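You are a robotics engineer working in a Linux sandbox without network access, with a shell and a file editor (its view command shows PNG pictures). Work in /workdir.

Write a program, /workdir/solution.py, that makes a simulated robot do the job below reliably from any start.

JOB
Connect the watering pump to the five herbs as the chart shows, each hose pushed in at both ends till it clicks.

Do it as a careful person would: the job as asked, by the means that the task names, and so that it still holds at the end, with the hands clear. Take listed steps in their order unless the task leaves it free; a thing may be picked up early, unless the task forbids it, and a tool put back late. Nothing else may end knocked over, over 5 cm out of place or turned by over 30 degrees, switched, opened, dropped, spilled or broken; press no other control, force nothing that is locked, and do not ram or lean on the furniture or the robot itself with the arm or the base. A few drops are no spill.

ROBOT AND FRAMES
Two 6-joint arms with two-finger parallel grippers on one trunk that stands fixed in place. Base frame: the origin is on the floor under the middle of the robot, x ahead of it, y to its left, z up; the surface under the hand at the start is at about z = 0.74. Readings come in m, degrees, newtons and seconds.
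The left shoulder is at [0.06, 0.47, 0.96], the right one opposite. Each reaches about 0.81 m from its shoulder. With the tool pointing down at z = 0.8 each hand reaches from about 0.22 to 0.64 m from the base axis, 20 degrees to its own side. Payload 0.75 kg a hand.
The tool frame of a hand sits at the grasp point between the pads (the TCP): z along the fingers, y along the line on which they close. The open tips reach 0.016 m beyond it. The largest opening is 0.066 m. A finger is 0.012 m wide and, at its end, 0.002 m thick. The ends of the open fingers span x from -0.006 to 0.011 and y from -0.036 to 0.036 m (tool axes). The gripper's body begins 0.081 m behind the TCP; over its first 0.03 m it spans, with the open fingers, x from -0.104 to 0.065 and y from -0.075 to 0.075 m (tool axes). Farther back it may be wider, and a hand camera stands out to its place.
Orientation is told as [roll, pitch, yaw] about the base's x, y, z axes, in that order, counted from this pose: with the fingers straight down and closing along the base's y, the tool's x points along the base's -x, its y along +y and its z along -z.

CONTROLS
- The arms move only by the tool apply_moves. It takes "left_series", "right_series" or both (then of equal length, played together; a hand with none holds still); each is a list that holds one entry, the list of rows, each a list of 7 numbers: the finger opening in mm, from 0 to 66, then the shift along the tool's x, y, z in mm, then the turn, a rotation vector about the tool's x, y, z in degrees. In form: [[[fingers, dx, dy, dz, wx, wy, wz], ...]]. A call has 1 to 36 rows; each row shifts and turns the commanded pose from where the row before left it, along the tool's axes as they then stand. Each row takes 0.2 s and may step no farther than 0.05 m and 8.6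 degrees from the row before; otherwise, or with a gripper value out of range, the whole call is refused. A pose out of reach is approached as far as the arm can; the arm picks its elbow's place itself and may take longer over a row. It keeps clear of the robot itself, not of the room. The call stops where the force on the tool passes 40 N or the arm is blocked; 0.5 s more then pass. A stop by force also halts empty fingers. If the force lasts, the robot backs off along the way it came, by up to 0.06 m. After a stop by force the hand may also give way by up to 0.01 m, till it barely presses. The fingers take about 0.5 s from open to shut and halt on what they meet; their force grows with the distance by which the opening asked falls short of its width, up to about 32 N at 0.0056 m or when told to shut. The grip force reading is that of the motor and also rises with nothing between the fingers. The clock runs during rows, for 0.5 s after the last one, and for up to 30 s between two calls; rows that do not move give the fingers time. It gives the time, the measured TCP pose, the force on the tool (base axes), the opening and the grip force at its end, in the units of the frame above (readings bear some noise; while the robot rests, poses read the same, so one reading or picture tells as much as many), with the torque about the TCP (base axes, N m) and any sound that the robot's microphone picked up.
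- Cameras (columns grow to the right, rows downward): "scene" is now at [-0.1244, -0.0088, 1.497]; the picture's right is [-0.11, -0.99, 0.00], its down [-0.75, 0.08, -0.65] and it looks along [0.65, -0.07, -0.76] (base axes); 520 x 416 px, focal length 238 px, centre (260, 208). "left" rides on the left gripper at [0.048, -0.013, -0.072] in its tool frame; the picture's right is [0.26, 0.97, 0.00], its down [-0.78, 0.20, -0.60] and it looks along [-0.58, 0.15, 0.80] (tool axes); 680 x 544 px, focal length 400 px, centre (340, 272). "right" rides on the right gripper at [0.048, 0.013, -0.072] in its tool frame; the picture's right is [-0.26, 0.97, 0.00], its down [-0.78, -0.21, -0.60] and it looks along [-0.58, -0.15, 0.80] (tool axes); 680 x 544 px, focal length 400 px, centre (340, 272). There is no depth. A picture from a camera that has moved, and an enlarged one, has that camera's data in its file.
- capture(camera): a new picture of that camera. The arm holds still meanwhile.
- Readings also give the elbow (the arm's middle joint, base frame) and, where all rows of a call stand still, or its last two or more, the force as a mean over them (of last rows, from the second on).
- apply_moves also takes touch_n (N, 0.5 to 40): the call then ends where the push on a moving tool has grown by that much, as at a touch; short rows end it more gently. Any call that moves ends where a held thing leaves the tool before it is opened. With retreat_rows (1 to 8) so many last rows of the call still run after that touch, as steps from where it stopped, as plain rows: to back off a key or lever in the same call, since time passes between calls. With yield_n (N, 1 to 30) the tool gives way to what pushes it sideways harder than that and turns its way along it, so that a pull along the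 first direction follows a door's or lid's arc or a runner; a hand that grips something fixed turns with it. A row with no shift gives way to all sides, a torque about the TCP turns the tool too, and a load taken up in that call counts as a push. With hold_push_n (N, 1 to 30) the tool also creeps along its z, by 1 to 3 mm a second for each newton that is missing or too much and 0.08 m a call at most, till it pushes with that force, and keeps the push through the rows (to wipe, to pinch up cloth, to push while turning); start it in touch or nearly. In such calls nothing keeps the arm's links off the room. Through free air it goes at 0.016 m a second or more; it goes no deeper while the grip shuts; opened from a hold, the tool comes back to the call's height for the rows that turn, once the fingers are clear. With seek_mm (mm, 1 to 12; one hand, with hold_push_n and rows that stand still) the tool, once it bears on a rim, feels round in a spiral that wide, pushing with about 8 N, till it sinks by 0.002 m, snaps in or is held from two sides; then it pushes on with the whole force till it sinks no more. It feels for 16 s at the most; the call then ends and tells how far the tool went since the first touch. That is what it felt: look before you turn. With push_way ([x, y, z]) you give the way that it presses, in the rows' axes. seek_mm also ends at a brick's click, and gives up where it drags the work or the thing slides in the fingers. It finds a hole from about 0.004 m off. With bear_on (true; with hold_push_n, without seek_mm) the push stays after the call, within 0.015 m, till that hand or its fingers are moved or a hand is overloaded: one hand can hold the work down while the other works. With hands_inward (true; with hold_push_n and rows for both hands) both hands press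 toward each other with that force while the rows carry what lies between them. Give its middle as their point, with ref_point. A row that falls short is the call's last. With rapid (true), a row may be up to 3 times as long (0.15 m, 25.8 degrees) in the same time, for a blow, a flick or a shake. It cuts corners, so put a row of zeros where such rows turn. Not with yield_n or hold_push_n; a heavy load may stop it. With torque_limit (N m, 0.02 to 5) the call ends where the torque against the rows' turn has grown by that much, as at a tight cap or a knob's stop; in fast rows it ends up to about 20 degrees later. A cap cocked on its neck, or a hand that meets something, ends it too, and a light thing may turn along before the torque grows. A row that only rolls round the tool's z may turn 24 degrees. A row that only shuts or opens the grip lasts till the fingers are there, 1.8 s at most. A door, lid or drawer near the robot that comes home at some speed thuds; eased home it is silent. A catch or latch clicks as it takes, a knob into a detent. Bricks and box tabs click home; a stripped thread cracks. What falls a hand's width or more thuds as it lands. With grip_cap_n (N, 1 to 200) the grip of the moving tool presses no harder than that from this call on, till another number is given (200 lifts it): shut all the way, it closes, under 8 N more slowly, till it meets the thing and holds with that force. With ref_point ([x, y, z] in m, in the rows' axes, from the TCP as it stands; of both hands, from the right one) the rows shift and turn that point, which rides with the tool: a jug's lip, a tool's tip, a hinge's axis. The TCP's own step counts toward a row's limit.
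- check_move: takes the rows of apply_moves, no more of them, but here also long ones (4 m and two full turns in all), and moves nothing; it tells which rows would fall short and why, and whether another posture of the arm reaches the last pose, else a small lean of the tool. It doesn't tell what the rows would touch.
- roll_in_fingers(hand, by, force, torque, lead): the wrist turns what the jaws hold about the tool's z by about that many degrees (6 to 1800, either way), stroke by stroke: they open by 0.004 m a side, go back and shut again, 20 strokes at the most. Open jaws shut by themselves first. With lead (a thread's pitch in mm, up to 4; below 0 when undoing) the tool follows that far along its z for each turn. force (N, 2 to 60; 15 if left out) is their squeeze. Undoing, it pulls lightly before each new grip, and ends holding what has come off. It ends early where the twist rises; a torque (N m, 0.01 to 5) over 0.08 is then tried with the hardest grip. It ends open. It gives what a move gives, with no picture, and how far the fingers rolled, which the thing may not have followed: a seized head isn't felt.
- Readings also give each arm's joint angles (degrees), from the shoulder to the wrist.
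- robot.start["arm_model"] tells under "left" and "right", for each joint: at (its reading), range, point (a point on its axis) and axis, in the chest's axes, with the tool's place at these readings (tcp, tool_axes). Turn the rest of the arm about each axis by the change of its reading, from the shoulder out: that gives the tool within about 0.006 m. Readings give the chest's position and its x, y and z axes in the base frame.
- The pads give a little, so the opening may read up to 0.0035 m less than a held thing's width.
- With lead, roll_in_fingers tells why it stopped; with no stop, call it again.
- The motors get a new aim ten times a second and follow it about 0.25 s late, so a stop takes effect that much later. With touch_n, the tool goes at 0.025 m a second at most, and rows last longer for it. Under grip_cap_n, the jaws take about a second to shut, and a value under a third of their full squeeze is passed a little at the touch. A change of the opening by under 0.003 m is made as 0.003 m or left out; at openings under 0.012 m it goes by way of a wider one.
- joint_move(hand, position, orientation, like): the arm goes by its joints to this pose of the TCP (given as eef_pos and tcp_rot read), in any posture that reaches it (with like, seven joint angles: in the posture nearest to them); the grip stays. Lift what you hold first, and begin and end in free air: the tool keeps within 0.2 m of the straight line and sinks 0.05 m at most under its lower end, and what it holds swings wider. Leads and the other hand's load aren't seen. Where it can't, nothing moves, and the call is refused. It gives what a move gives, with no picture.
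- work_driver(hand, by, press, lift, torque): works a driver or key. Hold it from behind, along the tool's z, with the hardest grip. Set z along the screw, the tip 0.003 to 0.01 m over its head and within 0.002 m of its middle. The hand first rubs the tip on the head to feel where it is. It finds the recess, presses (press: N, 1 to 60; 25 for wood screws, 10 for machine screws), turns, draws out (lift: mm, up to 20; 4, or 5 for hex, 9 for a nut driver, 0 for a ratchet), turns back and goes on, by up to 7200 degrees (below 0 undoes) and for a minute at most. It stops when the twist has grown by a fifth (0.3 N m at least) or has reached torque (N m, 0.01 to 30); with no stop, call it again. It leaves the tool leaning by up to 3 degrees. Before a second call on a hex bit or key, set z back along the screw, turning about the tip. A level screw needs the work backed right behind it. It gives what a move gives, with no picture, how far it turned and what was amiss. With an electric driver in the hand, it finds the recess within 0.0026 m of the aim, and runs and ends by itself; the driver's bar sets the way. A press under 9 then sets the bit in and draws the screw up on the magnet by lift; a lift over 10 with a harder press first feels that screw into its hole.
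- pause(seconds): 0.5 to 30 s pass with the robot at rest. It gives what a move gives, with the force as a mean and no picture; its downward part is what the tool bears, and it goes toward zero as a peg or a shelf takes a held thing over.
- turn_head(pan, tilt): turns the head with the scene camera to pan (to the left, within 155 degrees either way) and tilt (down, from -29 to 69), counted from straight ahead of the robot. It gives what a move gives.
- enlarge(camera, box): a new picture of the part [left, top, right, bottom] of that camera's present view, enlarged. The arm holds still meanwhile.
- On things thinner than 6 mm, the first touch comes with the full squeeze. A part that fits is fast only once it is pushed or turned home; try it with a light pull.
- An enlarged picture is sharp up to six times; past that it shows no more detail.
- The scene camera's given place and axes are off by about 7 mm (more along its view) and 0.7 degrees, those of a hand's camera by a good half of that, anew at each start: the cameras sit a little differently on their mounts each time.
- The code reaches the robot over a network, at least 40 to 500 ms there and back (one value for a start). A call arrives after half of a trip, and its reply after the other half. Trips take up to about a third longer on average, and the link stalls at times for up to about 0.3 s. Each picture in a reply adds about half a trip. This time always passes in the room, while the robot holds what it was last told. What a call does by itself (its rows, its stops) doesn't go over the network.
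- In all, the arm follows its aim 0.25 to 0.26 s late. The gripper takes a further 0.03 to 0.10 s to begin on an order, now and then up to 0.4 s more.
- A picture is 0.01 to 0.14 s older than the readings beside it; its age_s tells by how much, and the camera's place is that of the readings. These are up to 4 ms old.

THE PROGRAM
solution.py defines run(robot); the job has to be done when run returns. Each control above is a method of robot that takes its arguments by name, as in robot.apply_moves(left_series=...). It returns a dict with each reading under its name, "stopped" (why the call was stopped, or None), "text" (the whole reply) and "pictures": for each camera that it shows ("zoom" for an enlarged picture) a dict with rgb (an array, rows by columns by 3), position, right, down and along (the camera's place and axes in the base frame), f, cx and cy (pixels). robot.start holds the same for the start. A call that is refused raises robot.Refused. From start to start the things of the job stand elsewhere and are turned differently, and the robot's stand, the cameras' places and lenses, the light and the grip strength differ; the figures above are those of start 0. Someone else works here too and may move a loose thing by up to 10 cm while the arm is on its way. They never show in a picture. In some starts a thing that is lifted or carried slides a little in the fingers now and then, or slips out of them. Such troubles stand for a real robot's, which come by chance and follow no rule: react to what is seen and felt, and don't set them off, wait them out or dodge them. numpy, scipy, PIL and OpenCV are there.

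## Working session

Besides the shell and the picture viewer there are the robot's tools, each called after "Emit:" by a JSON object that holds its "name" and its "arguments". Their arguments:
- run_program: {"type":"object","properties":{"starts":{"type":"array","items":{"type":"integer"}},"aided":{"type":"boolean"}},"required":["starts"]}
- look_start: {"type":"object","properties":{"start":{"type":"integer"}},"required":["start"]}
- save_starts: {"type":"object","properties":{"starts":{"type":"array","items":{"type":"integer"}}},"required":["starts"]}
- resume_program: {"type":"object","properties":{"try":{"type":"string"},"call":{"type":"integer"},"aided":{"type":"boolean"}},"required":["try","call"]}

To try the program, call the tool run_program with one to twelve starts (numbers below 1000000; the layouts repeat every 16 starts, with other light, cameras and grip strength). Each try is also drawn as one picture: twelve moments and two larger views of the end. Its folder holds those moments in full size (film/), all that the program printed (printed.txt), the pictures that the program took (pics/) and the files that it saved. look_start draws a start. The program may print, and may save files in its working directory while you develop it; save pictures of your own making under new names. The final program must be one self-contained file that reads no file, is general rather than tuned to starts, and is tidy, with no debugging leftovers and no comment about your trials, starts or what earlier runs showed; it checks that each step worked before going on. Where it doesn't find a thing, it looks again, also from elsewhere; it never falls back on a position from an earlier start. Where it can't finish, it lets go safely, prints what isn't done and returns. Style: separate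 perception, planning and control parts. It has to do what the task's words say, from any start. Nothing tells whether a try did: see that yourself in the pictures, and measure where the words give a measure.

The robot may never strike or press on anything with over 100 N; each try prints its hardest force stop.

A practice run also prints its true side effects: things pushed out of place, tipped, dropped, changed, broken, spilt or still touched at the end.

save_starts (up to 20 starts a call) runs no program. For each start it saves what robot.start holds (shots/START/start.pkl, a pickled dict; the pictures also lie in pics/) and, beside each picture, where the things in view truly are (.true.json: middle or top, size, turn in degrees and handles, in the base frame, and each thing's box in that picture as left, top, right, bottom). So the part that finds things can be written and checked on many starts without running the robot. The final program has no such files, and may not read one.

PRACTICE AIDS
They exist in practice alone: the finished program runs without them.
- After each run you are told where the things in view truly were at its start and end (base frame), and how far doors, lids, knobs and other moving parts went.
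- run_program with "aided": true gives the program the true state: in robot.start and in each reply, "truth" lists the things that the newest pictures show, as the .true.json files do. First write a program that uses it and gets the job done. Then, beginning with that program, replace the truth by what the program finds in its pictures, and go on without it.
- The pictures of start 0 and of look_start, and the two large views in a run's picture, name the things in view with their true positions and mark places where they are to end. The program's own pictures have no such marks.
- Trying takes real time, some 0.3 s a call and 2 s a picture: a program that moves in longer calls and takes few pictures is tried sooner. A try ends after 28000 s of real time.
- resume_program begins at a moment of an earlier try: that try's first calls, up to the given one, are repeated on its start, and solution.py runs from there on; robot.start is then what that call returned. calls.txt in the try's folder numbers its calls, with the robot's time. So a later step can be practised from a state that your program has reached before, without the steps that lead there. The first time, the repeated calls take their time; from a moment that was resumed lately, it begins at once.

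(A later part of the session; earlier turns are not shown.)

```bash
cd /workdir/dev; cat src/60_plan.py src/70_control.py
```

```text
# =============================================================== planning

PICK_OPENING, NEAR_OPENING, RELEASE_OPENING = 0.027, 0.019, 0.023
PUSHING_TILTS = (27, 22)
HOVER = np.array([0.015, 0.0, -0.07])
STANDOFF = 0.036


def edge_points(corners, spacing):
    """Points along the lines between all the corners."""
    return np.vstack([np.linspace(a, b, int(np.linalg.norm(b - a) / spacing) + 2)
                      for a, b in itertools.combinations(corners, 2) if np.linalg.norm(b - a) > 1e-6])


FINGER_CLOUD = np.vstack([edge_points(FINGER[:, corner], 0.004) for corner in range(4)])
HOUSING_CLOUD = np.vstack([edge_points(grid(*box.T), 0.025) for box in GRIPPER_BOXES])


def both_fingers(points, opening):
    opened = points + opening / 2 * LEFT
    return np.vstack([opened, opened * [1, -1, 1]])


def box_distance(points, low, high):
    beyond = np.maximum(low - points, points - high)
    return float((np.linalg.norm(np.maximum(beyond, 0), axis=1) + np.minimum(beyond.max(axis=1), 0)).min())


def plug_distance(points, pose):
    local = pose.to_local(points)
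    across = np.hypot(local[:, 1], local[:, 2])
    body = np.hypot(np.maximum(np.abs(local[:, 0]) - BODY_HALF, 0), np.maximum(across - BODY_R, 0))
    ends = np.hypot(np.maximum(np.abs(local[:, 0]) - TIP_END, 0), np.maximum(across - TIP_R, 0))
    return float(np.minimum(body, ends).min())


@dataclass
class Bench:
    """What is known to stand and lie on the table."""
    outlets: list
    herbs: list
    loose: list = field(default_factory=list)
    seated: dict = field(default_factory=dict)

    def front_gap(self, places):
        """How far before the nearest front each place lies."""
        gaps = []
        for socket in self.outlets + self.herbs:
            local = socket.pose.to_local(places)
            gaps.append(np.hypot(np.maximum(-local[..., 0], 0), np.maximum(np.abs(local[..., 1]) - 0.06, 0)))
        return np.min(gaps, axis=0)

    def floor(self, places):
        """Whether a plug could lie at each place."""
        return (places[..., 0] > PLATFORM_X) & (self.front_gap(places) > 0.004)

    def note(self, plugs):
        """Take in plugs that were just seen; each replaces the nearest one that is too many or too close."""
        for plug in sorted(plugs, key=lambda plug: plug.quality):
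            alike = sorted((other for other in self.loose if other.colour == plug.colour),
                           key=lambda other: np.linalg.norm(other.pose.p - plug.pose.p))
            count = len(alike) + list(self.seated.values()).count(plug.colour)
            if alike and (count >= 2 or np.linalg.norm(alike[0].pose.p - plug.pose.p) < 0.04):
                self.loose.remove(alike[0])
            elif count >= 2:
                continue
            self.loose.append(plug)

    def nearest(self, colour, socket):
        return min((plug for plug in self.loose if plug.colour == colour),
                   key=lambda plug: np.linalg.norm(plug.pose.p - socket.pose.p), default=None)

    def anchor(self, colour):
        """Where the hose of this colour leaves a socket, if it does."""
        return next((socket.plug_pose(SEATED_DEPTH).to_world(CONE_END * AHEAD)
                     for socket, seated in self.seated.items() if seated == colour), None)

    def clearance(self, tool, opening, but=None, top=FRONT_TOP):
        """How far the gripper keeps from the platform, the fronts up to a height, and all plugs but one."""
        points = tool.to_world(np.vstack([both_fingers(FINGER_CLOUD, opening), HOUSING_CLOUD]))
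        gaps = [box_distance(points, np.array([-1, -1, 0]), np.array([PLATFORM_X, 1, PLATFORM_Z]))]
        gaps += [box_distance(socket.pose.to_local(points), np.array([0, -0.06, -1]),
                              np.array([0.2, 0.06, top - SOCKET_Z]))
                 for socket in self.outlets + self.herbs if np.linalg.norm((socket.pose.p - tool.p)[:2]) < 0.3]
        plugs = [plug.pose for plug in self.loose if plug is not but]
        plugs += [socket.plug_pose(SEATED_DEPTH) for socket in self.seated]
        return min(gaps + [plug_distance(points, pose) for pose in plugs if np.linalg.norm(pose.p - tool.p) < 0.12])


def strain(model, tool):
    """How awkward a pose is for an arm: zero when easy, infinite when out of reach."""
    q = model.posture(tool)
    if q is None:
        return np.inf
    return max(0.0, model.stretch(tool) - 0.54) / 0.03 + max(0.0, 25 - np.degrees(q[4])) / 8


def crowding(gap):
    return np.inf if gap < 0.0015 else max(0.0, 0.008 - gap) / 0.003


@dataclass
class Grasp:
    """A way to take a lying plug: the fingers tilted toward its tip, and rolled about its axis."""
    hand: str
    tilt_deg: float
    roll_deg: float
    backward: bool = False

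    def tool(self, plug_pose, opening):
        """The tool's pose with the fingers as far down the plug's sides as the table lets them at this opening."""
        rotation = plug_pose.R @ turn(np.radians(self.roll_deg) * AHEAD) @ tool_rotation(
            0, -self.tilt_deg, 180 * self.backward)
        tool = Pose(plug_pose.p - rotation @ (FINGER_END * [1, 0, 0]), rotation).moved([0, 0, -FINGER_END[2] + 0.0055])
        lowest = tool.to_world(both_fingers(FINGER[0], opening))[:, 2].min()
        return tool.moved([0, 0, min(0.0, (TABLE_Z + 0.0012 - lowest) / rotation[2, 2])])

    def held(self, plug_pose):
        """The plug's pose in the tool's axes once it is taken."""
        rolled = Pose(plug_pose.p, plug_pose.R @ turn(np.radians(self.roll_deg) * AHEAD))
        return self.tool(plug_pose, 2 * BODY_R).inverse() @ rolled

    def cost(self, model, bench, plug):
        tool = self.tool(plug.pose, PICK_OPENING)
        cost = crowding(bench.clearance(tool, PICK_OPENING, but=plug)) + (self.roll_deg / 12) ** 2
        for pose in (tool, tool.moved(HOVER)):
            cost += strain(model, pose) / 2 if np.isfinite(cost) else 0.0
        return cost


def best_roll(model, bench, socket, held, but=None):
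    """The cost of pushing a held plug into a socket, and the roll about its axis that is best for this."""
    options = [(np.inf, 0.0)]
    for roll in np.radians([0, 8, -8, 16, -16, 24, -24, 32, -32]):
        seated, before = (socket.plug_pose(depth, roll) @ held.inverse() for depth in (SEATED_DEPTH, -STANDOFF))
        cost = (roll / 0.3) ** 2
        if cost < min(options)[0]:
            cost += crowding(bench.clearance(seated, RELEASE_OPENING, but) + 0.002)
            options.append((cost + max(strain(model, seated), strain(model, before)), roll))
    return min(options)


def approach(model, socket, held, roll, depth):
    """The tool's pose with a held plug's tip at a depth in a socket, or before it.

    The way curves in from one side, so that even the first joint keeps turning one way.
    """
    tool = socket.plug_pose(depth, roll) @ held.inverse()
    side = np.sign((model.wrist(socket.plug_pose(0.0, roll) @ held.inverse()) - model.points[1]) @ socket.pose.R[:, 1])
    return tool.shifted(side * 0.008 * (min(depth, 0.0) / STANDOFF) ** 2 * socket.pose.R[:, 1])


def fit_to_push(held):
    """Whether a plug sits in the fingers so that it can be pushed into a socket."""
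    tilt_deg = np.degrees(np.arctan2(held.R[2, 0], -held.R[0, 0]))
    along, _, depth = held.to_local(FINGER_END) * [1, 1, -1]
    return 16 < tilt_deg < 40 and -0.009 < along < 0.007 and -0.001 < abs(depth) < 0.012


def direct_grasps(models, bench, plug, socket):
    """The grasps with which a plug can go straight on into a socket, each with its cost, the best first."""
    options = []
    for hand, tilt in itertools.product(HANDS, PUSHING_TILTS):
        push = best_roll(models[hand], bench, socket, Grasp(hand, tilt, 0).held(plug.pose), but=plug)[0]
        for roll in (0, 10, -10, 18, -18) if np.isfinite(push) else ():
            grasp = Grasp(hand, tilt, roll)
            options.append((push + grasp.cost(models[hand], bench, plug) + (PUSHING_TILTS[0] - tilt) / 5, grasp))
    return sorted((option for option in options if np.isfinite(option[0])), key=lambda option: option[0])


def rough_grasps(models, bench, plug):
    """The grasps that are good enough to lay a plug elsewhere, the best first."""
    grasps = itertools.starmap(Grasp, itertools.product(HANDS, (25, 12, 0, -12), (0, 12, -12, 22, -22, 32, -32),
                                                        (False, True)))
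    options = [(grasp.cost(models[grasp.hand], bench, plug) + grasp.backward, grasp) for grasp in grasps]
    return sorted((option for option in options if np.isfinite(option[0])), key=lambda option: option[0])


def resting_place(models, bench, hand, held, plug, socket):
    """The tool's pose to lay a held plug where it is easy to take on to its socket, or else nearer to that; or None."""
    anchor, places = bench.anchor(plug.colour), []
    others = np.array([other.pose.p for other in bench.loose if other is not plug] + [np.zeros(3)])
    for x, y, yaw in grid(np.arange(0.28, 0.46, 0.025), np.arange(-0.5, 0.5, 0.025), np.radians([0, 25, -25, 50, -50])):
        pose = lying([x, y, TABLE_Z + BODY_R + 0.001], yaw_of(plug.axis) + yaw)
        room = np.linalg.norm(others - pose.p, axis=1).min()
        if room > 0.045 and bench.front_gap(pose.p) > 0.07 and (
                anchor is None or np.linalg.norm(anchor - pose.p) < HOSE_LENGTH - 0.06):
            way = np.linalg.norm(pose.p - plug.pose.p) + 0.8 * np.linalg.norm(pose.p - socket.pose.p)
            places.append((way / 0.04 + abs(yaw) * 2 + max(0.0, 0.08 - room) / 0.015, pose))
    pushers = [other for other in HANDS if np.isfinite(best_roll(
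        models[other], bench, socket, Grasp(other, PUSHING_TILTS[0], 0).held(plug.pose), but=plug)[0])]
    options = []
    for cost, pose in sorted(places, key=lambda place: place[0])[:150]:
        if options and cost > min(option[0] for option in options):
            break
        laid = Plug(plug.colour, pose, 1.0)
        tool = pose @ held.inverse()
        cost += strain(models[hand], tool) + crowding(bench.clearance(tool, PICK_OPENING, but=plug))
        if np.isfinite(cost):
            onward = [Grasp(other, PUSHING_TILTS[0], 0).cost(models[other], bench, laid) for other in pushers]
            options.append((cost + 2 * min(onward + [6.0]), tool))
    return min(options, key=lambda option: option[0])[1] if options else None


def route(model, bench, start, goal, opening, step):
    """Postures from one to a pose, by a way high enough to keep clear; None if there is none."""
    end = model.posture(goal)
    if end is None:
        return None

    def gap(q):
        return bench.clearance(model.true_pose(q), opening, top=LEAVES_TOP)

    ways = []
    for lift in (0.0, 0.03, 0.06, 0.1, 0.15):
        stops = [start]
        for pose in (model.true_pose(start), goal) if lift else ():
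            stops.append(model.posture(pose.shifted(lift * (UP + 0.5 * np.sign(0.33 - pose.p[0]) * AHEAD))))
        stops = [q for q in stops if q is not None] + [end]
        way = [q for first, last in zip(stops, stops[1:]) for q in model.path(first, last, step)]
        ways.append((min(map(gap, way)), way))
        if ways[-1][0] >= min(0.015, gap(start) - 0.002, gap(end) - 0.002):
            return way
    return max(ways, key=lambda option: option[0])[1]


def viewpoints(model, bench, place, distance, orientations):
    """Poses of the tool from which its camera sees a place clear of the fingers."""
    sight = model.true_mount().to_world(distance * unit(np.array([0.0, -0.12, 1.0])))
    for orientation in orientations:
        rotation = tool_rotation(*orientation)
        tool = Pose(place - rotation @ sight, rotation)
        if np.isfinite(strain(model, tool)) and bench.clearance(tool, WIDE_OPEN, top=LEAVES_TOP) > 0.015:
            yield tool


def search_places(bench, colour, socket):
    """Where to look for a plug, the likeliest place first, and from how many sides."""
    known, anchor = bench.nearest(colour, socket), bench.anchor(colour)
    likely = known.pose.p if known else socket.pose.to_world([-0.12, 0, TABLE_Z - SOCKET_Z])
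    if anchor is not None and np.linalg.norm(likely - anchor) > HOSE_LENGTH:
        likely = (anchor + HOSE_LENGTH * unit(likely - anchor)) * [1, 1, 0] + TABLE_Z * UP
    spread = grid([0.25, 0.40], np.arange(-0.525, 0.55, 0.15), [TABLE_Z])
    spread = sorted(spread, key=lambda place: np.linalg.norm(place - likely))
    return [(likely, 2)] + [(place, 1) for place in spread[:6]] + [(place, 3) for place in spread]


def hose_order(bench, chart):
    """The hoses that lie nearest to the fronts come first, before others hang over them."""
    return sorted(chart, key=lambda row: min([bench.front_gap(plug.pose.p) for plug in bench.loose
                                              if plug.colour == row[0]] + [1.0]))


# ================================================================ control

class Setback(Exception):
    """A step did not work out."""


def pose_of(reading, hand):
    return Pose(np.array(reading[hand + "_eef_pos"], float), tool_rotation(*reading[hand + "_tcp_rot"]))


class Arm:
    """Brings one hand to true poses, in spite of its soft and sticky joints.

    A joint rests below its aim by its `sag`, and stays behind by half its `slack` more, whichever way it goes.
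    """
    STIFFNESS = np.array([80.0, 215.0, 215.0, 84.0, 160.0, 9.5])
    USUAL_SLACK = np.radians([0.4, 1.2, 0.8, 0.1, 0.1, 0.1])

    def __init__(self, robot, model):
        self.robot, self.model, self.hand = robot, model, model.hand
        self.opening, self.bias = WIDE_OPEN, np.zeros(3)
        self.sag, self.slack, self.way = np.zeros(6), self.USUAL_SLACK, np.zeros(6)
        self.sounds = []
        self.note(robot.start)
        self.take_command()

    def note(self, reading):
        self.reading = reading
        angles = np.radians(reading[self.hand + "_joint angles"])[JOINTS]
        self.q = self.model.solve_read(pose_of(reading, self.hand).shifted(self.bias), angles, damping=1e-4)
        self.width = reading[self.hand + "_grip_width"]
        self.sounds += [line for line in reading.get("text", "").splitlines() if line.startswith("heard")]

    def take_command(self):
        self.command, self.aim = self.model.read_pose(self.q), self.q

    @property
    def pose(self):
        return self.model.true_pose(self.q)

    def rows(self, poses):
        """The rows that lead the command through poses, with shifts as fine as the robot takes them; and their end."""
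        rows, at = [], self.command
        for pose in poses:
            shift = np.round(1000 * at.to_local(pose.p), 1)
            turned = np.round(np.degrees(rotvec(at.R.T @ pose.R)), 2)
            rows.append([1000 * self.opening, *shift.tolist(), *turned.tolist()])
            at = at @ Pose(shift / 1000, turn(np.radians(turned)))
        return rows, at

    def play(self, aims, rest=0, **options):
        """Send the joints' aim through these postures, then wait some rows."""
        poses = [self.command]
        for aim in aims:
            poses += poses[-1].steps_to(self.model.read_pose(aim), 0.045, np.radians(8))
        rows, self.command = self.rows(poses[1:])
        rows += [[1000 * self.opening] + [0.0] * 6] * rest
        self.aim = self.model.solve_read(self.command, aims[-1] if aims else self.aim)
        for first in range(0, len(rows), 36):
            self.note(self.robot.apply_moves(**{self.hand + "_series": [rows[first:first + 36]]}, **options))
            if self.reading["stopped"]:
                self.take_command()
                raise Setback(f"the {self.hand} arm stopped: {self.reading['stopped']}")

    @property
    def lag(self):
        return self.sag + self.way * self.slack / 2

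    def lever(self):
        return np.linalg.norm(self.model.jacobian(self.q)[:3], axis=0) + 0.03

    def learn_sag(self, before):
        """Correct the sag by what the joints show that moved or fell behind; small misses are mostly jitter."""
        miss, lever = self.aim - self.q - self.lag, self.lever()
        telling = (self.way * (self.q - before) * lever > 0.0005) | (self.way * miss > 0)
        self.sag = self.sag + telling * miss * np.minimum(1.0, 0.35 + np.abs(miss) * lever / 0.004)

    def measure_slack(self):
        lags, middle = [], self.aim
        for way in (1, -1):
            for degrees in (1.5, 2.0, 2.5):
                self.play([middle + way * np.radians(degrees)], rest=1)
                lags.append(way * (self.aim - self.q))
        dbg("slack", np.round(np.degrees(2 * np.mean(lags, axis=0)), 2).tolist())  #DBG
        self.slack = np.clip(2 * np.mean(lags, axis=0), 0.5 * self.USUAL_SLACK, 2 * self.USUAL_SLACK)

    def can_follow(self, postures):
        """Whether the robot would go through these postures without meeting itself."""
        rows, _ = self.rows(self.model.read_pose(q + self.sag) for q in postures)
        reply = self.robot.check_move(**{self.hand + "_series": [rows]})
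        dbg("check", reply["text"][:300]) if "every row is in reach" not in reply["text"] else 0  #DBG
        return "every row is in reach" in reply["text"]

    def follow(self, postures):
        """Travel through postures."""
        before = ([self.q] + postures)[-2]
        self.way = np.sign(postures[-1] - before)
        lags = np.linspace(self.aim - self.q, self.lag, len(postures) + 1)[1:]
        self.play([q + lag for q, lag in zip(postures, lags)])
        lag = self.aim - self.q
        self.sag = np.clip(self.sag, lag - self.slack / 2, lag + self.slack / 2)
        self.learn_sag(np.where(np.abs(postures[-1] - before) > self.slack, before, self.q))

    def glide(self, goal, step=0.006):
        """Go straight to a near pose, with each joint aimed past its slack."""
        before = self.q
        wanted = self.model.solve_true(goal, before)
        self.way = np.where(np.abs(wanted - before) * self.lever() > 0.0012, np.sign(wanted - before), self.way)
        self.play([q + self.lag for q in self.model.path(before, wanted, step)], rest=1)
        self.learn_sag(before)

    def settle(self, goal, within, rounds=4):
        for _ in range(rounds):
            self.glide(goal)
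            if np.linalg.norm(self.pose.p - goal.p) < within:
                break

    def press(self, goal, force, point):
        """Aim at a pose, and so far past it that a force acts at a point."""
        wanted = self.model.solve_true(goal, self.q)
        torques = self.model.jacobian(wanted).T @ np.r_[force, np.cross(point - goal.p, force)]
        self.play(list(np.linspace(self.aim, wanted + self.lag + torques / self.STIFFNESS, 4)[1:]))

    def relax(self):
        """Stop pressing on what the hand touches."""
        for _ in range(2):
            self.play([(self.aim + self.q + self.sag) / 2, self.q + self.sag], rest=1)

    def grip(self, opening):
        self.opening = opening
        self.play([], rest=4)

    def look(self):
        picture = self.robot.capture(camera=self.hand)
        self.truth = picture.get("truth")  #DBG
        view = View(self.model, picture["pictures"][self.hand], self.q, self.width)
        self.bias = self.model.read_pose(view.q).p - pose_of(self.reading, self.hand).p
        self.q = view.q
        return view
```

```bash
cd /workdir/dev; cat src/80_job.py src/99_dbg.py src/55_chart.py; cat mkexp.py explib.py
```

```text
# ================================================================ the job

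# Places and orientations of the left hand; the right hand takes their mirror images.
PARKED = ((0.30, 0.42, 1.02), (0, 0, 0))
SURVEY = (((0.30, 0.10, 0.98), (0, 0, -15)), ((0.28, 0.05, 0.90), (-10, -20, 10)), ((0.28, 0.22, 0.90), (15, -20, -20)),
          ((0.30, 0.25, 0.90), (0, -10, 90)), ((0.30, 0.15, 0.95), (0, 10, 50)), ((0.36, 0.12, 0.98), (0, 30, 0)),
          ((0.36, 0.38, 0.98), (0, 30, 0)), ((0.30, 0.36, 0.98), (0, 0, 0)))
DOWNWARD_LOOKS = ((0, 20, 0), (0, 10, 40), (0, 10, -40), (0, 0, 0), (0, 0, 80), (0, 0, -80), (0, -15, 0))
ENTRY_OFFSETS = ((0, 0), (0, 1.6), (0, -1.6), (1.8, 0), (-1.8, 0), (0, 3.2), (0, -3.2))


def mirrored(hand, place, orientation):
    side = SIDE[hand]
    return Pose(np.multiply(place, [1, side, 1]), tool_rotation(*np.multiply(orientation, [side, 1, side])))


class Job:
    def __init__(self, robot):
        self.models = {hand: ArmModel(robot.start, hand) for hand in HANDS}
        self.arms = {hand: Arm(robot, self.models[hand]) for hand in HANDS}
        self.bench = Bench([], [])
        self.parked = set()

    # ------------------------------------------------------------ moving about

    def travel(self, arm, goal, step=0.035):
        way = route(arm.model, self.bench, arm.q, goal, arm.width, step)
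        if way is None:
            raise Setback(f"the {arm.hand} hand cannot reach there")
        self.parked.discard(arm.hand)
        arm.follow(way)

    def park(self, hand):
        if hand not in self.parked:
            self.travel(self.arms[hand], mirrored(hand, *PARKED))
            self.parked.add(hand)

    def use(self, hand):
        """The arm of this hand, with the other one out of its way."""
        self.park(OTHER[hand])
        return self.arms[hand]

    def withdraw(self, arm, distance=0.06):
        """Draw the fingers back along themselves."""
        start = arm.pose
        arm.glide(start.moved([0, 0, -0.012]))
        arm.glide(start.moved([0, 0, -distance]), step=0.015)

    # ------------------------------------------------------------ looking

    def survey(self):
        calibration, views = Calibration(self.models), []
        for hand in HANDS:
            arm, own = self.use(hand), []
            for stop in SURVEY:
                self.travel(arm, mirrored(hand, *stop))
                own.append(arm.look())
            arm.measure_slack()
            dbg("slack", np.degrees(arm.slack))  #DBG
            calibration.add_fingers(own)
            views += own
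        for view in views:
            calibration.add_grain(view, 0.06)
        miss = calibration.solve()
        dbg("calibration", miss * 1000, np.abs(calibration.finger_misses()).mean())  #DBG
        self.bench = Bench(*find_sockets(views))
        for view in views:
            self.bench.note(plugs_in(view, self.bench))
        dbg("sockets", len(self.bench.outlets), len(self.bench.herbs), self.bench.outlets[2].pose.p * 1000, "plugs", len(self.bench.loose))  #DBG

    def locate(self, colour, socket):
        """Look for the loose plug of this colour that lies nearest to a socket."""
        for count, (place, tries) in enumerate(search_places(self.bench, colour, socket)):
            hand = "left" if place[1] > 0 else "right"
            for tool in itertools.islice(viewpoints(self.models[hand], self.bench, place, 0.26, DOWNWARD_LOOKS), tries):
                arm = self.use(hand)
                arm.opening = WIDE_OPEN
                self.travel(arm, tool)
                seen = plugs_in(arm.look(), self.bench)
                self.bench.note(seen)
                dbg("locate", colour, place * 1000, [(p.colour[:3], *(p.pose.p[:2] * 1000).astype(int).tolist(), round(p.quality, 2)) for p in seen])  #DBG
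                nearest = self.bench.nearest(colour, socket)
                fresh = [plug for plug in self.bench.loose if plug.colour == colour and plug in seen]
                if nearest in fresh or (fresh and count > 4):
                    return nearest if nearest in fresh else fresh[0]
        raise Setback(f"no loose {colour} plug is in sight")

    def check_hold(self, arm, held):
        """Look at the plug in the fingers; gives the view, and the plug as it now sits there."""
        view = arm.look()
        seen = fit_held_plug(view, held.colour, held.pose)
        dbg("held", held_text(seen.pose), "q %.2f" % seen.quality, "w", arm.width, true_held(arm, view, seen))  #DBG
        if not 1.4 * BODY_R < arm.width < 2.4 * BODY_R or seen.quality < 0.15:
            raise Setback(f"the {held.colour} plug is not between the fingers")
        return view, seen

    # ------------------------------------------------------------ handling plugs

    def feasible(self, options, plug):
        """The first of the grasps that the robot can reach without meeting itself, or None."""
        for _, grasp in options[:6]:
            arm, tool = self.arms[grasp.hand], grasp.tool(plug.pose, PICK_OPENING)
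            above, down = arm.model.posture(tool.moved(HOVER)), arm.model.posture(tool)
            self.use(grasp.hand).opening = PICK_OPENING
            if arm.can_follow(arm.model.path(arm.q, above, 0.1)[-30:] + [down]):
                return grasp
        return None

    def pick(self, grasp, plug):
        """Take a plug; gives it with its pose in the tool's axes."""
        arm = self.use(grasp.hand)
        arm.opening = PICK_OPENING
        self.travel(arm, grasp.tool(plug.pose, PICK_OPENING).moved(HOVER))
        for back in (0.024, 0.009):
            seen = fit_lying_plug(arm.look(), plug.colour, plug.pose.p)
            dbg("pick sees", (seen.pose.p - plug.pose.p) * 1000, "yaw %.1f q %.2f" % (np.degrees(yaw_of(seen.axis)), seen.quality), true_plug(arm, seen.colour, seen.pose.p))  #DBG
            if seen.quality < 0.35 or seen.axis @ plug.axis < 0.95:
                raise Setback(f"the {plug.colour} plug does not lie where it lay")
            plug.pose = seen.pose
            arm.glide(grasp.tool(plug.pose, PICK_OPENING).moved([0, 0, -back]), step=0.015)
        arm.glide(grasp.tool(plug.pose, PICK_OPENING).moved([0, 0, -0.003]))
        arm.settle(grasp.tool(plug.pose, PICK_OPENING), within=0.001, rounds=2)
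        dbg("down", arm.pose.to_local(grasp.tool(plug.pose, PICK_OPENING).p) * 1000)  #DBG
        if grasp.roll_deg:
            arm.grip(NEAR_OPENING)
            arm.glide(grasp.tool(plug.pose, 2 * BODY_R))
        arm.grip(0.0)
        place = arm.pose.to_local(plug.pose.p) * [1, 0, 1]
        dbg("grip", arm.width, held_text(Pose(place, grasp.held(plug.pose).R)))  #DBG
        if not 1.6 * BODY_R < arm.width < 2.15 * BODY_R:
            raise Setback(f"the fingers did not close on the {plug.colour} plug alone")
        self.withdraw(arm)
        return self.check_hold(arm, Plug(plug.colour, Pose(place, grasp.held(plug.pose).R), 1.0))[1]

    def lay_down(self, arm, held, plug, socket):
        tool = resting_place(self.models, self.bench, arm.hand, held.pose, plug, socket)
        if tool is None:
            raise Setback(f"there is no room to lay the {held.colour} plug")
        self.travel(arm, tool.shifted(0.05 * UP), step=0.025)
        arm.glide(tool.shifted(0.006 * UP), step=0.012)
        arm.glide(tool)
        plug.pose = lying(*[(arm.pose @ held.pose).p, yaw_of(arm.pose.R @ held.axis)])
        dbg("laid", plug.pose.p * 1000)  #DBG
        arm.grip(PICK_OPENING)
        self.withdraw(arm)

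    def line_up(self, arm, held, socket, roll, rays):
        """Bring a held plug just before a socket; gives the socket and the plug as last seen."""
        target = socket
        for gap, rise in ((STANDOFF, 0.03), (0.028, 0.0), (0.015, 0.0)):
            tool = (target.plug_pose(-gap, roll) @ held.pose.inverse()).shifted(rise * UP)
            if rise:
                self.travel(arm, tool, step=0.025)
            else:
                arm.glide(tool, step=0.01)
            view, held = self.check_hold(arm, held)
            sight = sight_socket(view, target.pose, beside_plug(view, held.pose))
            if sight is not None:
                rays.append((view.camera.p, unit(sight - view.camera.p)))
                target = Socket(Pose(fuse_sights(socket.pose.p, rays), socket.pose.R))
            dbg("sight", None if sight is None else socket.pose.to_local(sight) * 1000, "fused", socket.pose.to_local(target.pose.p) * 1000)  #DBG
        if not rays:
            raise Setback("the socket is not where it was")
        return target, held

    def enter(self, arm, held, target, roll):
        """Feed the plug's tip into the hole; gives the joints' lag on the way in, or None if the tip met the rim."""
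        def tool(depth):
            return target.plug_pose(depth, roll) @ held.pose.inverse()

        def tip():
            return target.pose.to_local((arm.pose @ held.pose).to_world(TIP_END * AHEAD))

        for depth in (-0.010, -0.006, -0.004, -0.003, -0.0025, -0.002):
            arm.glide(tool(depth))
            dbg("  glide", tip() * 1000)  #DBG
            if depth > -0.005 and np.linalg.norm(tip()[1:]) < 0.0006:
                break
        lag = arm.aim - arm.q
        for depth, force in ((0.001, 0), (0.005, 0), (0.005, 4)):
            arm.press(tool(depth), lag, force * target.pose.R[:, 0], target.pose.p)
            dbg("  enter", tip() * 1000, arm.reading[arm.hand + "_wrist_force"])  #DBG
            if tip()[0] > 0.0035:
                return lag
        return None

    def push_home(self, arm, held, target, lag):
        """Push harder and harder till the plug clicks."""
        inward, entered = target.pose.R[:, 0], arm.pose
        arm.sounds.clear()
        for force in (4, 8, 12, 16, 20, 24, 27, 30):
            goal = entered.shifted(inward * ((arm.pose.p - entered.p) @ inward + 0.001))
            arm.press(goal, lag, force * inward, target.pose.p)
            dbg("  push", force, target.pose.to_local((arm.pose @ held.pose).to_world(TIP_END * AHEAD)) * 1000, arm.reading[arm.hand + "_wrist_force"], arm.sounds)  #DBG
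            if any("snap" in sound for sound in arm.sounds):
                break
        arm.relax()
        dbg("  relaxed", target.pose.to_local((arm.pose @ held.pose).to_world(TIP_END * AHEAD)) * 1000, arm.reading[arm.hand + "_wrist_force"], arm.sounds)  #DBG
        return any("snap" in sound for sound in arm.sounds)

    def insert(self, arm, held, socket, roll):
        rays = []
        for offset in ENTRY_OFFSETS:
            target, held = self.line_up(arm, held, socket, roll, rays)
            target = Socket(target.pose.moved(np.r_[0, offset] / 1000))
            lag = self.enter(arm, held, target, roll)
            if lag is not None and self.push_home(arm, held, target, lag):
                arm.grip(RELEASE_OPENING)
                self.withdraw(arm)
                return
            arm.relax()
            arm.glide(arm.pose.shifted(-0.025 * socket.pose.R[:, 0]))
        raise Setback(f"the {held.colour} plug does not go in")

    def recover(self, arm):
        """Back away, lay down what the hand holds, and rise."""
        if arm.opening == 0 and arm.width > BODY_R:
            back = max(0.0, 0.08 - self.bench.front_gap(arm.pose.p))
            arm.glide(arm.pose.shifted(-back * self.bench.outlets[0].pose.R[:, 0]), step=0.01)
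            arm.glide(arm.pose.shifted(min(0.0, TABLE_Z + 0.024 - arm.pose.p[2]) * UP), step=0.01)
        arm.grip(PICK_OPENING)
        self.withdraw(arm)

    def connect(self, colour, socket):
        """Put a plug of this colour into a socket; tells whether it clicked home."""
        for _ in range(8):
            try:
                plug = self.locate(colour, socket)
                grasp = (self.feasible(direct_grasps(self.models, self.bench, plug, socket), plug)
                         or self.feasible(rough_grasps(self.models, self.bench, plug), plug))
                dbg("PLAN", colour, socket.pose.p * 1000, plug.pose.p * 1000, grasp, "t", self.arms["left"].reading["time"], self.arms["right"].reading["time"])  #DBG
                if grasp is None:
                    raise Setback(f"the {colour} plug cannot be reached")
                arm, held = self.arms[grasp.hand], self.pick(grasp, plug)
                cost, roll = best_roll(arm.model, self.bench, socket, held.pose, but=plug)
                dbg("roll %.0f cost %.1f" % (np.degrees(roll), cost))  #DBG
                if np.isfinite(cost) and fit_to_push(held.pose):
                    self.insert(arm, held, socket, roll)
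                    self.bench.loose.remove(plug)
                    self.bench.seated[socket] = colour
                    dbg("DONE", colour)  #DBG
                    return True
                self.lay_down(arm, held, plug, socket)
            except Setback as setback:
                print(f"Trying again: {setback}.")
                dbg("SETBACK", setback)  #DBG
                for hand in set(HANDS) - self.parked:
                    self.recover(self.arms[hand])
        return False

    def run(self):
        self.survey()
        chart = read_chart(self.bench.outlets, self.bench.herbs)
        for colour, outlet, herb in hose_order(self.bench, chart):
            for socket in (herb, outlet):
                if not self.connect(colour, socket):
                    print(f"Not done: {colour}")
        for hand in HANDS:
            self.park(hand)


def run(robot):
    Job(robot).run()
#DBGFILE


np.set_printoptions(precision=1, suppress=True, linewidth=200)
LOG = []


def dbg(*a):
    if not LOG:
        LOG.append(open("out.txt", "w"))
    print(*a, file=LOG[0], flush=True)


def held_text(pose):
    a = pose.R[:, 0]
    return "x %.1f z %.1f tilt %.1f" % (pose.p[0] * 1000, pose.p[2] * 1000, np.degrees(np.arctan2(a[2], -a[0])))


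def true_plug(arm, colour, near):
    L = [t for t in arm.truth or [] if t["name"] == colour + " plug"]
    if not L:
        return ""
    t = min(L, key=lambda t: np.linalg.norm(np.array(t["centre"]) - near))
    return "| truth-est %s yaw %s tilt %s" % ((np.array(t["centre"]) - near) * 1000, t.get("yaw"), t.get("tilt"))


HELD = []


def true_held(arm, view, seen):
    import pickle
    pose = view.tool @ seen.pose
    HELD.append(dict(hand=arm.hand, q=view.q, f=view.f, centre=view.centre, error=arm.model.error, rgb=cv2.imencode(".png", view.rgb)[1], width=arm.width, colour=seen.colour, held=(seen.pose.p, seen.pose.R), truth=arm.truth, time=arm.reading["time"]))
    if arm.truth:
        with open("held.pkl", "ab") as f:
            pickle.dump(HELD[-1], f)
    return true_plug(arm, seen.colour, pose.p) + " pitch %.1f" % np.degrees(np.arcsin(pose.R[2, 0]))


def read_chart(outlets, herbs):
    return [(c, outlets[i], herbs[j]) for c, (i, j) in dict(red=(0, 2), blue=(1, 0), yellow=(2, 4), black=(3, 1), green=(4, 3)).items()]
# usage: mkexp.py exp.py start  -> solution.py = src + known calibration + experiment
import sys,pickle,glob,numpy as np
c=pickle.load(open('/workdir/dev/cal1.pkl','rb'))
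src=''.join(open(f).read() for f in sorted(glob.glob('/workdir/dev/src/*.py')))
open('/workdir/dev/sol.py','w').write(src)
s=int(sys.argv[2])
pre='\n\nERR='+repr({h:c[s][0][h].tolist() for h in ('left','right')})+'\n'
open('/workdir/solution.py','w').write(src+pre+open('/workdir/dev/explib.py').read()+open(sys.argv[1]).read())


import pickle
def job_of(robot):
    J=Job(robot)
    for h in HANDS: J.models[h].error=np.array(ERR[h])
    return J
def rpy(R): return Rotation.from_matrix(R@DOWNWARD).as_euler('xyz',degrees=True)
```

```bash
cd /workdir/dev; cat src/30_calib.py src/40_sockets.py
```

```text
# ============================================== perception: calibration

# Points (tool axes) on the outlines of the two open fingers, near their ends.
FINGER_OUTLINE = np.array([[0.00099, 0.03314, 0.01638], [0.00599, 0.03314, 0.01636], [-0.00315, 0.03357, 0.01168],
                           [-0.0097, 0.0353, -0.00714], [0.00923, 0.03619, 0.01274], [0.01146, 0.04083, 0.0019]])
FINGER_POINTS = np.vstack([FINGER_OUTLINE, FINGER_OUTLINE * [1, -1, 1]])


def finger_silhouette(views):
    """The open fingers: what stays dark in all the pictures of one hand."""
    level = np.percentile([view.rgb[..., 0] for view in views], 75, axis=0).astype(np.float32)
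    level = cv2.GaussianBlur(level, (0, 0), 0.7)
    dark, light = np.percentile(level, [15, 70])
    parts, count = ndimage.label(cv2.morphologyEx((level < (dark + light) / 2).astype(np.uint8),
                                                  cv2.MORPH_OPEN, disc(3)))
    sizes = np.bincount(parts.ravel(), minlength=count + 1)
    sizes[0] = 0
    return np.isin(parts, np.flatnonzero(sizes > 0.03 * level.size))


def signed_distance(mask):
    distance = np.where(mask, 0.5 - ndimage.distance_transform_edt(mask), ndimage.distance_transform_edt(~mask) - 0.5)
    return ndimage.gaussian_filter(distance, 1.0)


def wood_mask(rgb):
    red, green, blue = np.moveaxis(cv2.blur(rgb, (3, 3)).astype(np.float32) + 1.0, -1, 0)
    return (red > 60) & (green > 0.62 * red) & (green < 0.99 * red) & (blue < 0.85 * green) & (blue > 0.33 * green)


class Grain:
    """The marks in the table's wood that one view shows."""

    def __init__(self, view, sheet):
        rgb, seen = view.flatten(sheet)
        steep = unit(view.camera.p - sheet.points)[..., 2] > 0.42
        usable = cv2.erode((seen & steep & wood_mask(rgb)).astype(np.uint8), disc(7))
        level, weight = np.log(grey(rgb) + 20.0).astype(np.float32), usable.astype(np.float32)
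        mean = cv2.GaussianBlur(level * weight, (0, 0), 10) / (cv2.GaussianBlur(weight, (0, 0), 10) + 1e-4)
        image = np.clip(128 + 700 * (level - mean) * weight, 0, 255).astype(np.uint8)
        sift = cv2.SIFT_create(2500, contrastThreshold=0.02, edgeThreshold=14, enable_precise_upscale=True)
        found = list({k.pt: k for k in sift.detect(image, cv2.erode(usable, disc(7)))}.values())
        for keypoint in found:
            keypoint.angle = 0
        self.view, self.places = view, np.zeros((0, 2), np.float32)
        if len(found) >= 20:
            found, looks = sift.compute(image, found)
            self.looks = np.sqrt(looks / (looks.sum(axis=1, keepdims=True) + 1e-6))
            self.places = np.float32([k.pt for k in found])
            self.pixels = view.project(sheet.at(self.places))

    def shared_with(self, other, radius):
        """The pixels in both views of the marks that they share, or None."""
        here, there = self.places, other.places
        if not len(here) or not len(there):
            return None
        likeness = self.looks @ other.looks.T
        for axis in (0, 1):
            likeness[np.abs(here[:, None, axis] - there[:, axis]) > radius] = 0
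        rows, best = np.arange(len(here)), likeness.argmax(axis=1)
        mutual, top = likeness.argmax(axis=0)[best] == rows, likeness[rows, best]
        likeness[rows, best] = 0
        good = np.flatnonzero(mutual & (top > 0.85) & (1 - top < 0.7 * (1 - likeness.max(axis=1))))
        if len(good) < 14:
            return None
        _, agree = cv2.findHomography(here[good], there[best[good]], cv2.RANSAC, 1.3)
        if agree is None or agree.sum() < 14:
            return None
        good = good[agree.ravel() > 0]
        good = good[np.linspace(0, len(good) - 1, min(len(good), 60)).astype(int)]
        return self.pixels[good], other.pixels[best[good]]


class Calibration:
    """Finds the arms' errors from things that must lie at one place in all pictures."""

    def __init__(self, models):
        self.models = models
        self.sheet = table_sheet(TABLE_Z, 0.0008)
        self.grains, self.pairs, self.fingers = [], [], []

    def add_grain(self, view, radius):
        grain = Grain(view, self.sheet)
        for other in self.grains:
            shared = grain.shared_with(other, radius / self.sheet.pixel)
            if shared is not None:
                self.pairs.append((view, shared[0], other.view, shared[1]))
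        self.grains.append(grain)

    def add_fingers(self, views):
        """Take the outline of the open fingers from several views of one hand."""
        silhouette = finger_silhouette(views)
        self.fingers.append((views[0], signed_distance(silhouette)))
        for view in views:
            view.clear = cv2.erode((~silhouette).astype(np.uint8), disc(7))

    def grain_misses(self):
        return np.concatenate([(a.on_level(here, TABLE_Z) - b.on_level(there, TABLE_Z))[:, :2]
                               for a, here, b, there in self.pairs])

    def finger_misses(self):
        return np.concatenate([bilinear(distance, view.project(view.tool.to_world(FINGER_POINTS)))
                               for view, distance in self.fingers])

    def adopt(self, errors):
        for model, error in zip(self.models.values(), np.split(errors, len(self.models))):
            model.error = error
        for grain in self.grains:
            grain.view.place()

    def solve(self):
        """Fit both arms' errors; gives the median miss that is left."""
        spread = np.tile(ArmModel.ERROR_SPREAD, len(self.models))

        def misses(scaled):
            self.adopt(scaled * spread)
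            return np.r_[self.grain_misses().ravel() / 0.0006, self.finger_misses() / 0.5, scaled]

        scaled = np.concatenate([model.error for model in self.models.values()]) / spread
        for outlier, rounds in ((20.0, 8), (1.0, 20)):
            scaled = least_squares(misses, scaled, loss="soft_l1", f_scale=outlier, max_nfev=rounds, ftol=1e-4).x
        self.adopt(scaled * spread)
        return float(np.median(np.linalg.norm(self.grain_misses(), axis=1)))



# ================================================== perception: sockets

@dataclass(eq=False)
class Socket:
    """A hole in a front; its pose is that of the middle of its mouth, with x pointing inward."""
    pose: Pose
    name: str = ""

    def plug_pose(self, depth, roll=0.0):
        """Where a plug stands with its tip this deep in the hole."""
        return self.pose @ Pose((depth - TIP_END) * AHEAD, turn(roll * AHEAD))

    def patch(self, rise, size, pixel):
        """A part of the front, with its middle this far over the hole."""
        corner = self.pose.to_world([0, size[0] / 2, rise + size[1] / 2])
        return Sheet(corner, -self.pose.R[:, 1], -UP, size, pixel)


def dark_spots(view):
    """The pixels of the round dark spots that would be of a socket's size at a socket's height."""
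    level = np.log(cv2.GaussianBlur(view.rgb[..., 0].astype(np.float32), (0, 0), 0.8) + 8.0)
    depth = cv2.morphologyEx(level, cv2.MORPH_BLACKHAT, disc(31))
    parts, _ = ndimage.label(depth > 0.45)
    spots = []
    for index, box in enumerate(ndimage.find_objects(parts), 1):
        part = parts[box] == index
        core = ndimage.binary_fill_holes(part & (depth[box] > 0.55 * depth[box][part].max()))
        pixels = np.argwhere(core)[:, ::-1] + [box[1].start, box[0].start]
        if len(pixels) < 10 or not view.clear[box].all():
            continue
        middle, radii = pixels.mean(axis=0), 2 * np.sqrt(np.linalg.eigvalsh(np.cov(pixels.T)) + 0.05)
        if view.rays(middle)[2] > -0.15:
            continue
        radius = radii[1] / view.f * view.camera.to_local(view.on_level(middle, SOCKET_Z))[2]
        if len(pixels) > 0.9 * np.pi * radii.prod() and radii[0] > 0.3 * radii[1] and 0.7 < radius / SOCKET_R < 1.45:
            spots.append(middle)
    return np.reshape(spots, (-1, 2))


def groups_of(places, gap):
    """The places in groups, within each of which no gap is wider than this."""
    if len(places) < 2:
        return [places] * len(places)
    labels = fclusterdata(places, gap, "distance", method="single")
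    return [places[labels == label] for label in np.unique(labels)]


def row_of_sockets(places):
    """Sockets at these places of one front, from left to right."""
    along = np.linalg.svd(places - places.mean(axis=0))[2][0]
    inward = np.cross(along * np.sign(along[1]), UP)
    return [Socket(Pose(place, turn(yaw_of(inward) * UP))) for place in sorted(places, key=lambda p: -p[1])]


def outlet_row(holes):
    """Those five of the holes that stand in a row at the pitch of the pump's outlets, or None."""
    for first, last in itertools.combinations(holes, 2):
        if abs(np.linalg.norm(last - first) - 4 * OUTLET_PITCH) < 0.005:
            far = np.linalg.norm(np.linspace(first, last, 5)[:, None] - holes, axis=-1)
            if far.min(axis=1).max() < 0.003:
                return holes[far.argmin(axis=1)]
    return None


def has_label(socket, views):
    """Whether the views show a white label over this hole, and none round the hole itself."""
    shares = []
    for view in views:
        areas = [socket.patch(rise, (0.05, 0.016), 0.002).points for rise in (LABEL_RISE, 0.0)]
        if all(view.sample(view.clear, area).all() for area in areas):
            label, front = (view.sample(view.colours["white"], area).mean() for area in areas)
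            shares.append(label - front)
    return bool(shares) and max(shares) > 0.2


def find_sockets(views):
    """The pump's outlets and the herbs' sockets that at least two views agree on."""
    sights = np.vstack([view.on_level(dark_spots(view), SOCKET_Z) for view in views])
    holes = np.array([np.median(group, axis=0) for group in groups_of(sights, 0.004) if len(group) >= 2])
    row = outlet_row(holes)
    if row is None:
        return [], []
    outlets = row_of_sockets(row)
    others = [hole for hole in holes if abs(outlets[2].pose.to_local(hole)[1]) > 3 * OUTLET_PITCH]
    labelled = np.array([hole for hole in others if has_label(Socket(Pose(hole, outlets[0].pose.R)), views)])
    herbs = []
    for group in groups_of(labelled, 0.11):
        herbs += row_of_sockets(group) if len(group) > 1 else [Socket(Pose(group[0], outlets[0].pose.R))]
    return outlets, sorted(herbs, key=lambda socket: -socket.pose.p[1])


def sight_socket(view, pose, free):
    """Where a close view shows the hole that is expected at a pose, in the plane of its front; None if it doesn't.

    `free` is one where nothing in the hand is in the way.
    """
    level = np.log(cv2.GaussianBlur(view.rgb[..., 0].astype(np.float32), (0, 0), 0.7) + 8.0)
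    inner, outer = (ring(0.0, SOCKET_R + margin, 32) for margin in (-0.0006, 0.0006))
    middle = np.zeros(3)
    for step, count in ((0.0005, 16), (0.0001, 7)):
        shifts = middle + step * grid([0], range(-count, count + 1), range(-count, count + 1))
        inside, outside = (pose.to_world(shifts[:, None] + points) for points in (inner, outer))
        shown = view.sample(free, inside) * view.sample(free, outside)
        rise = np.tanh(view.sample(level, outside) - view.sample(level, inside))
        scores = (rise * shown).sum(axis=1) / np.maximum(shown.sum(axis=1), 24)
        middle = shifts[scores > scores.max() - 0.01].mean(axis=0) if step < 0.0005 else shifts[scores.argmax()]
    return pose.to_world(middle) if scores.max() > 0.3 else None


def fuse_sights(known, rays):
    """The likeliest place of a hole that was known roughly and then seen along rays; later rays count more."""
    weight = np.diag(1 / np.array([0.0015, 0.0015, 0.0008]) ** 2)
    pull = weight @ known
    for age, (origin, ray) in enumerate(reversed(rays)):
        across = (np.eye(3) - np.outer(ray, ray)) / (0.0003 + 0.0002 * age) ** 2
        weight, pull = weight + across, pull + across @ origin
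    return np.linalg.solve(weight, pull)
```

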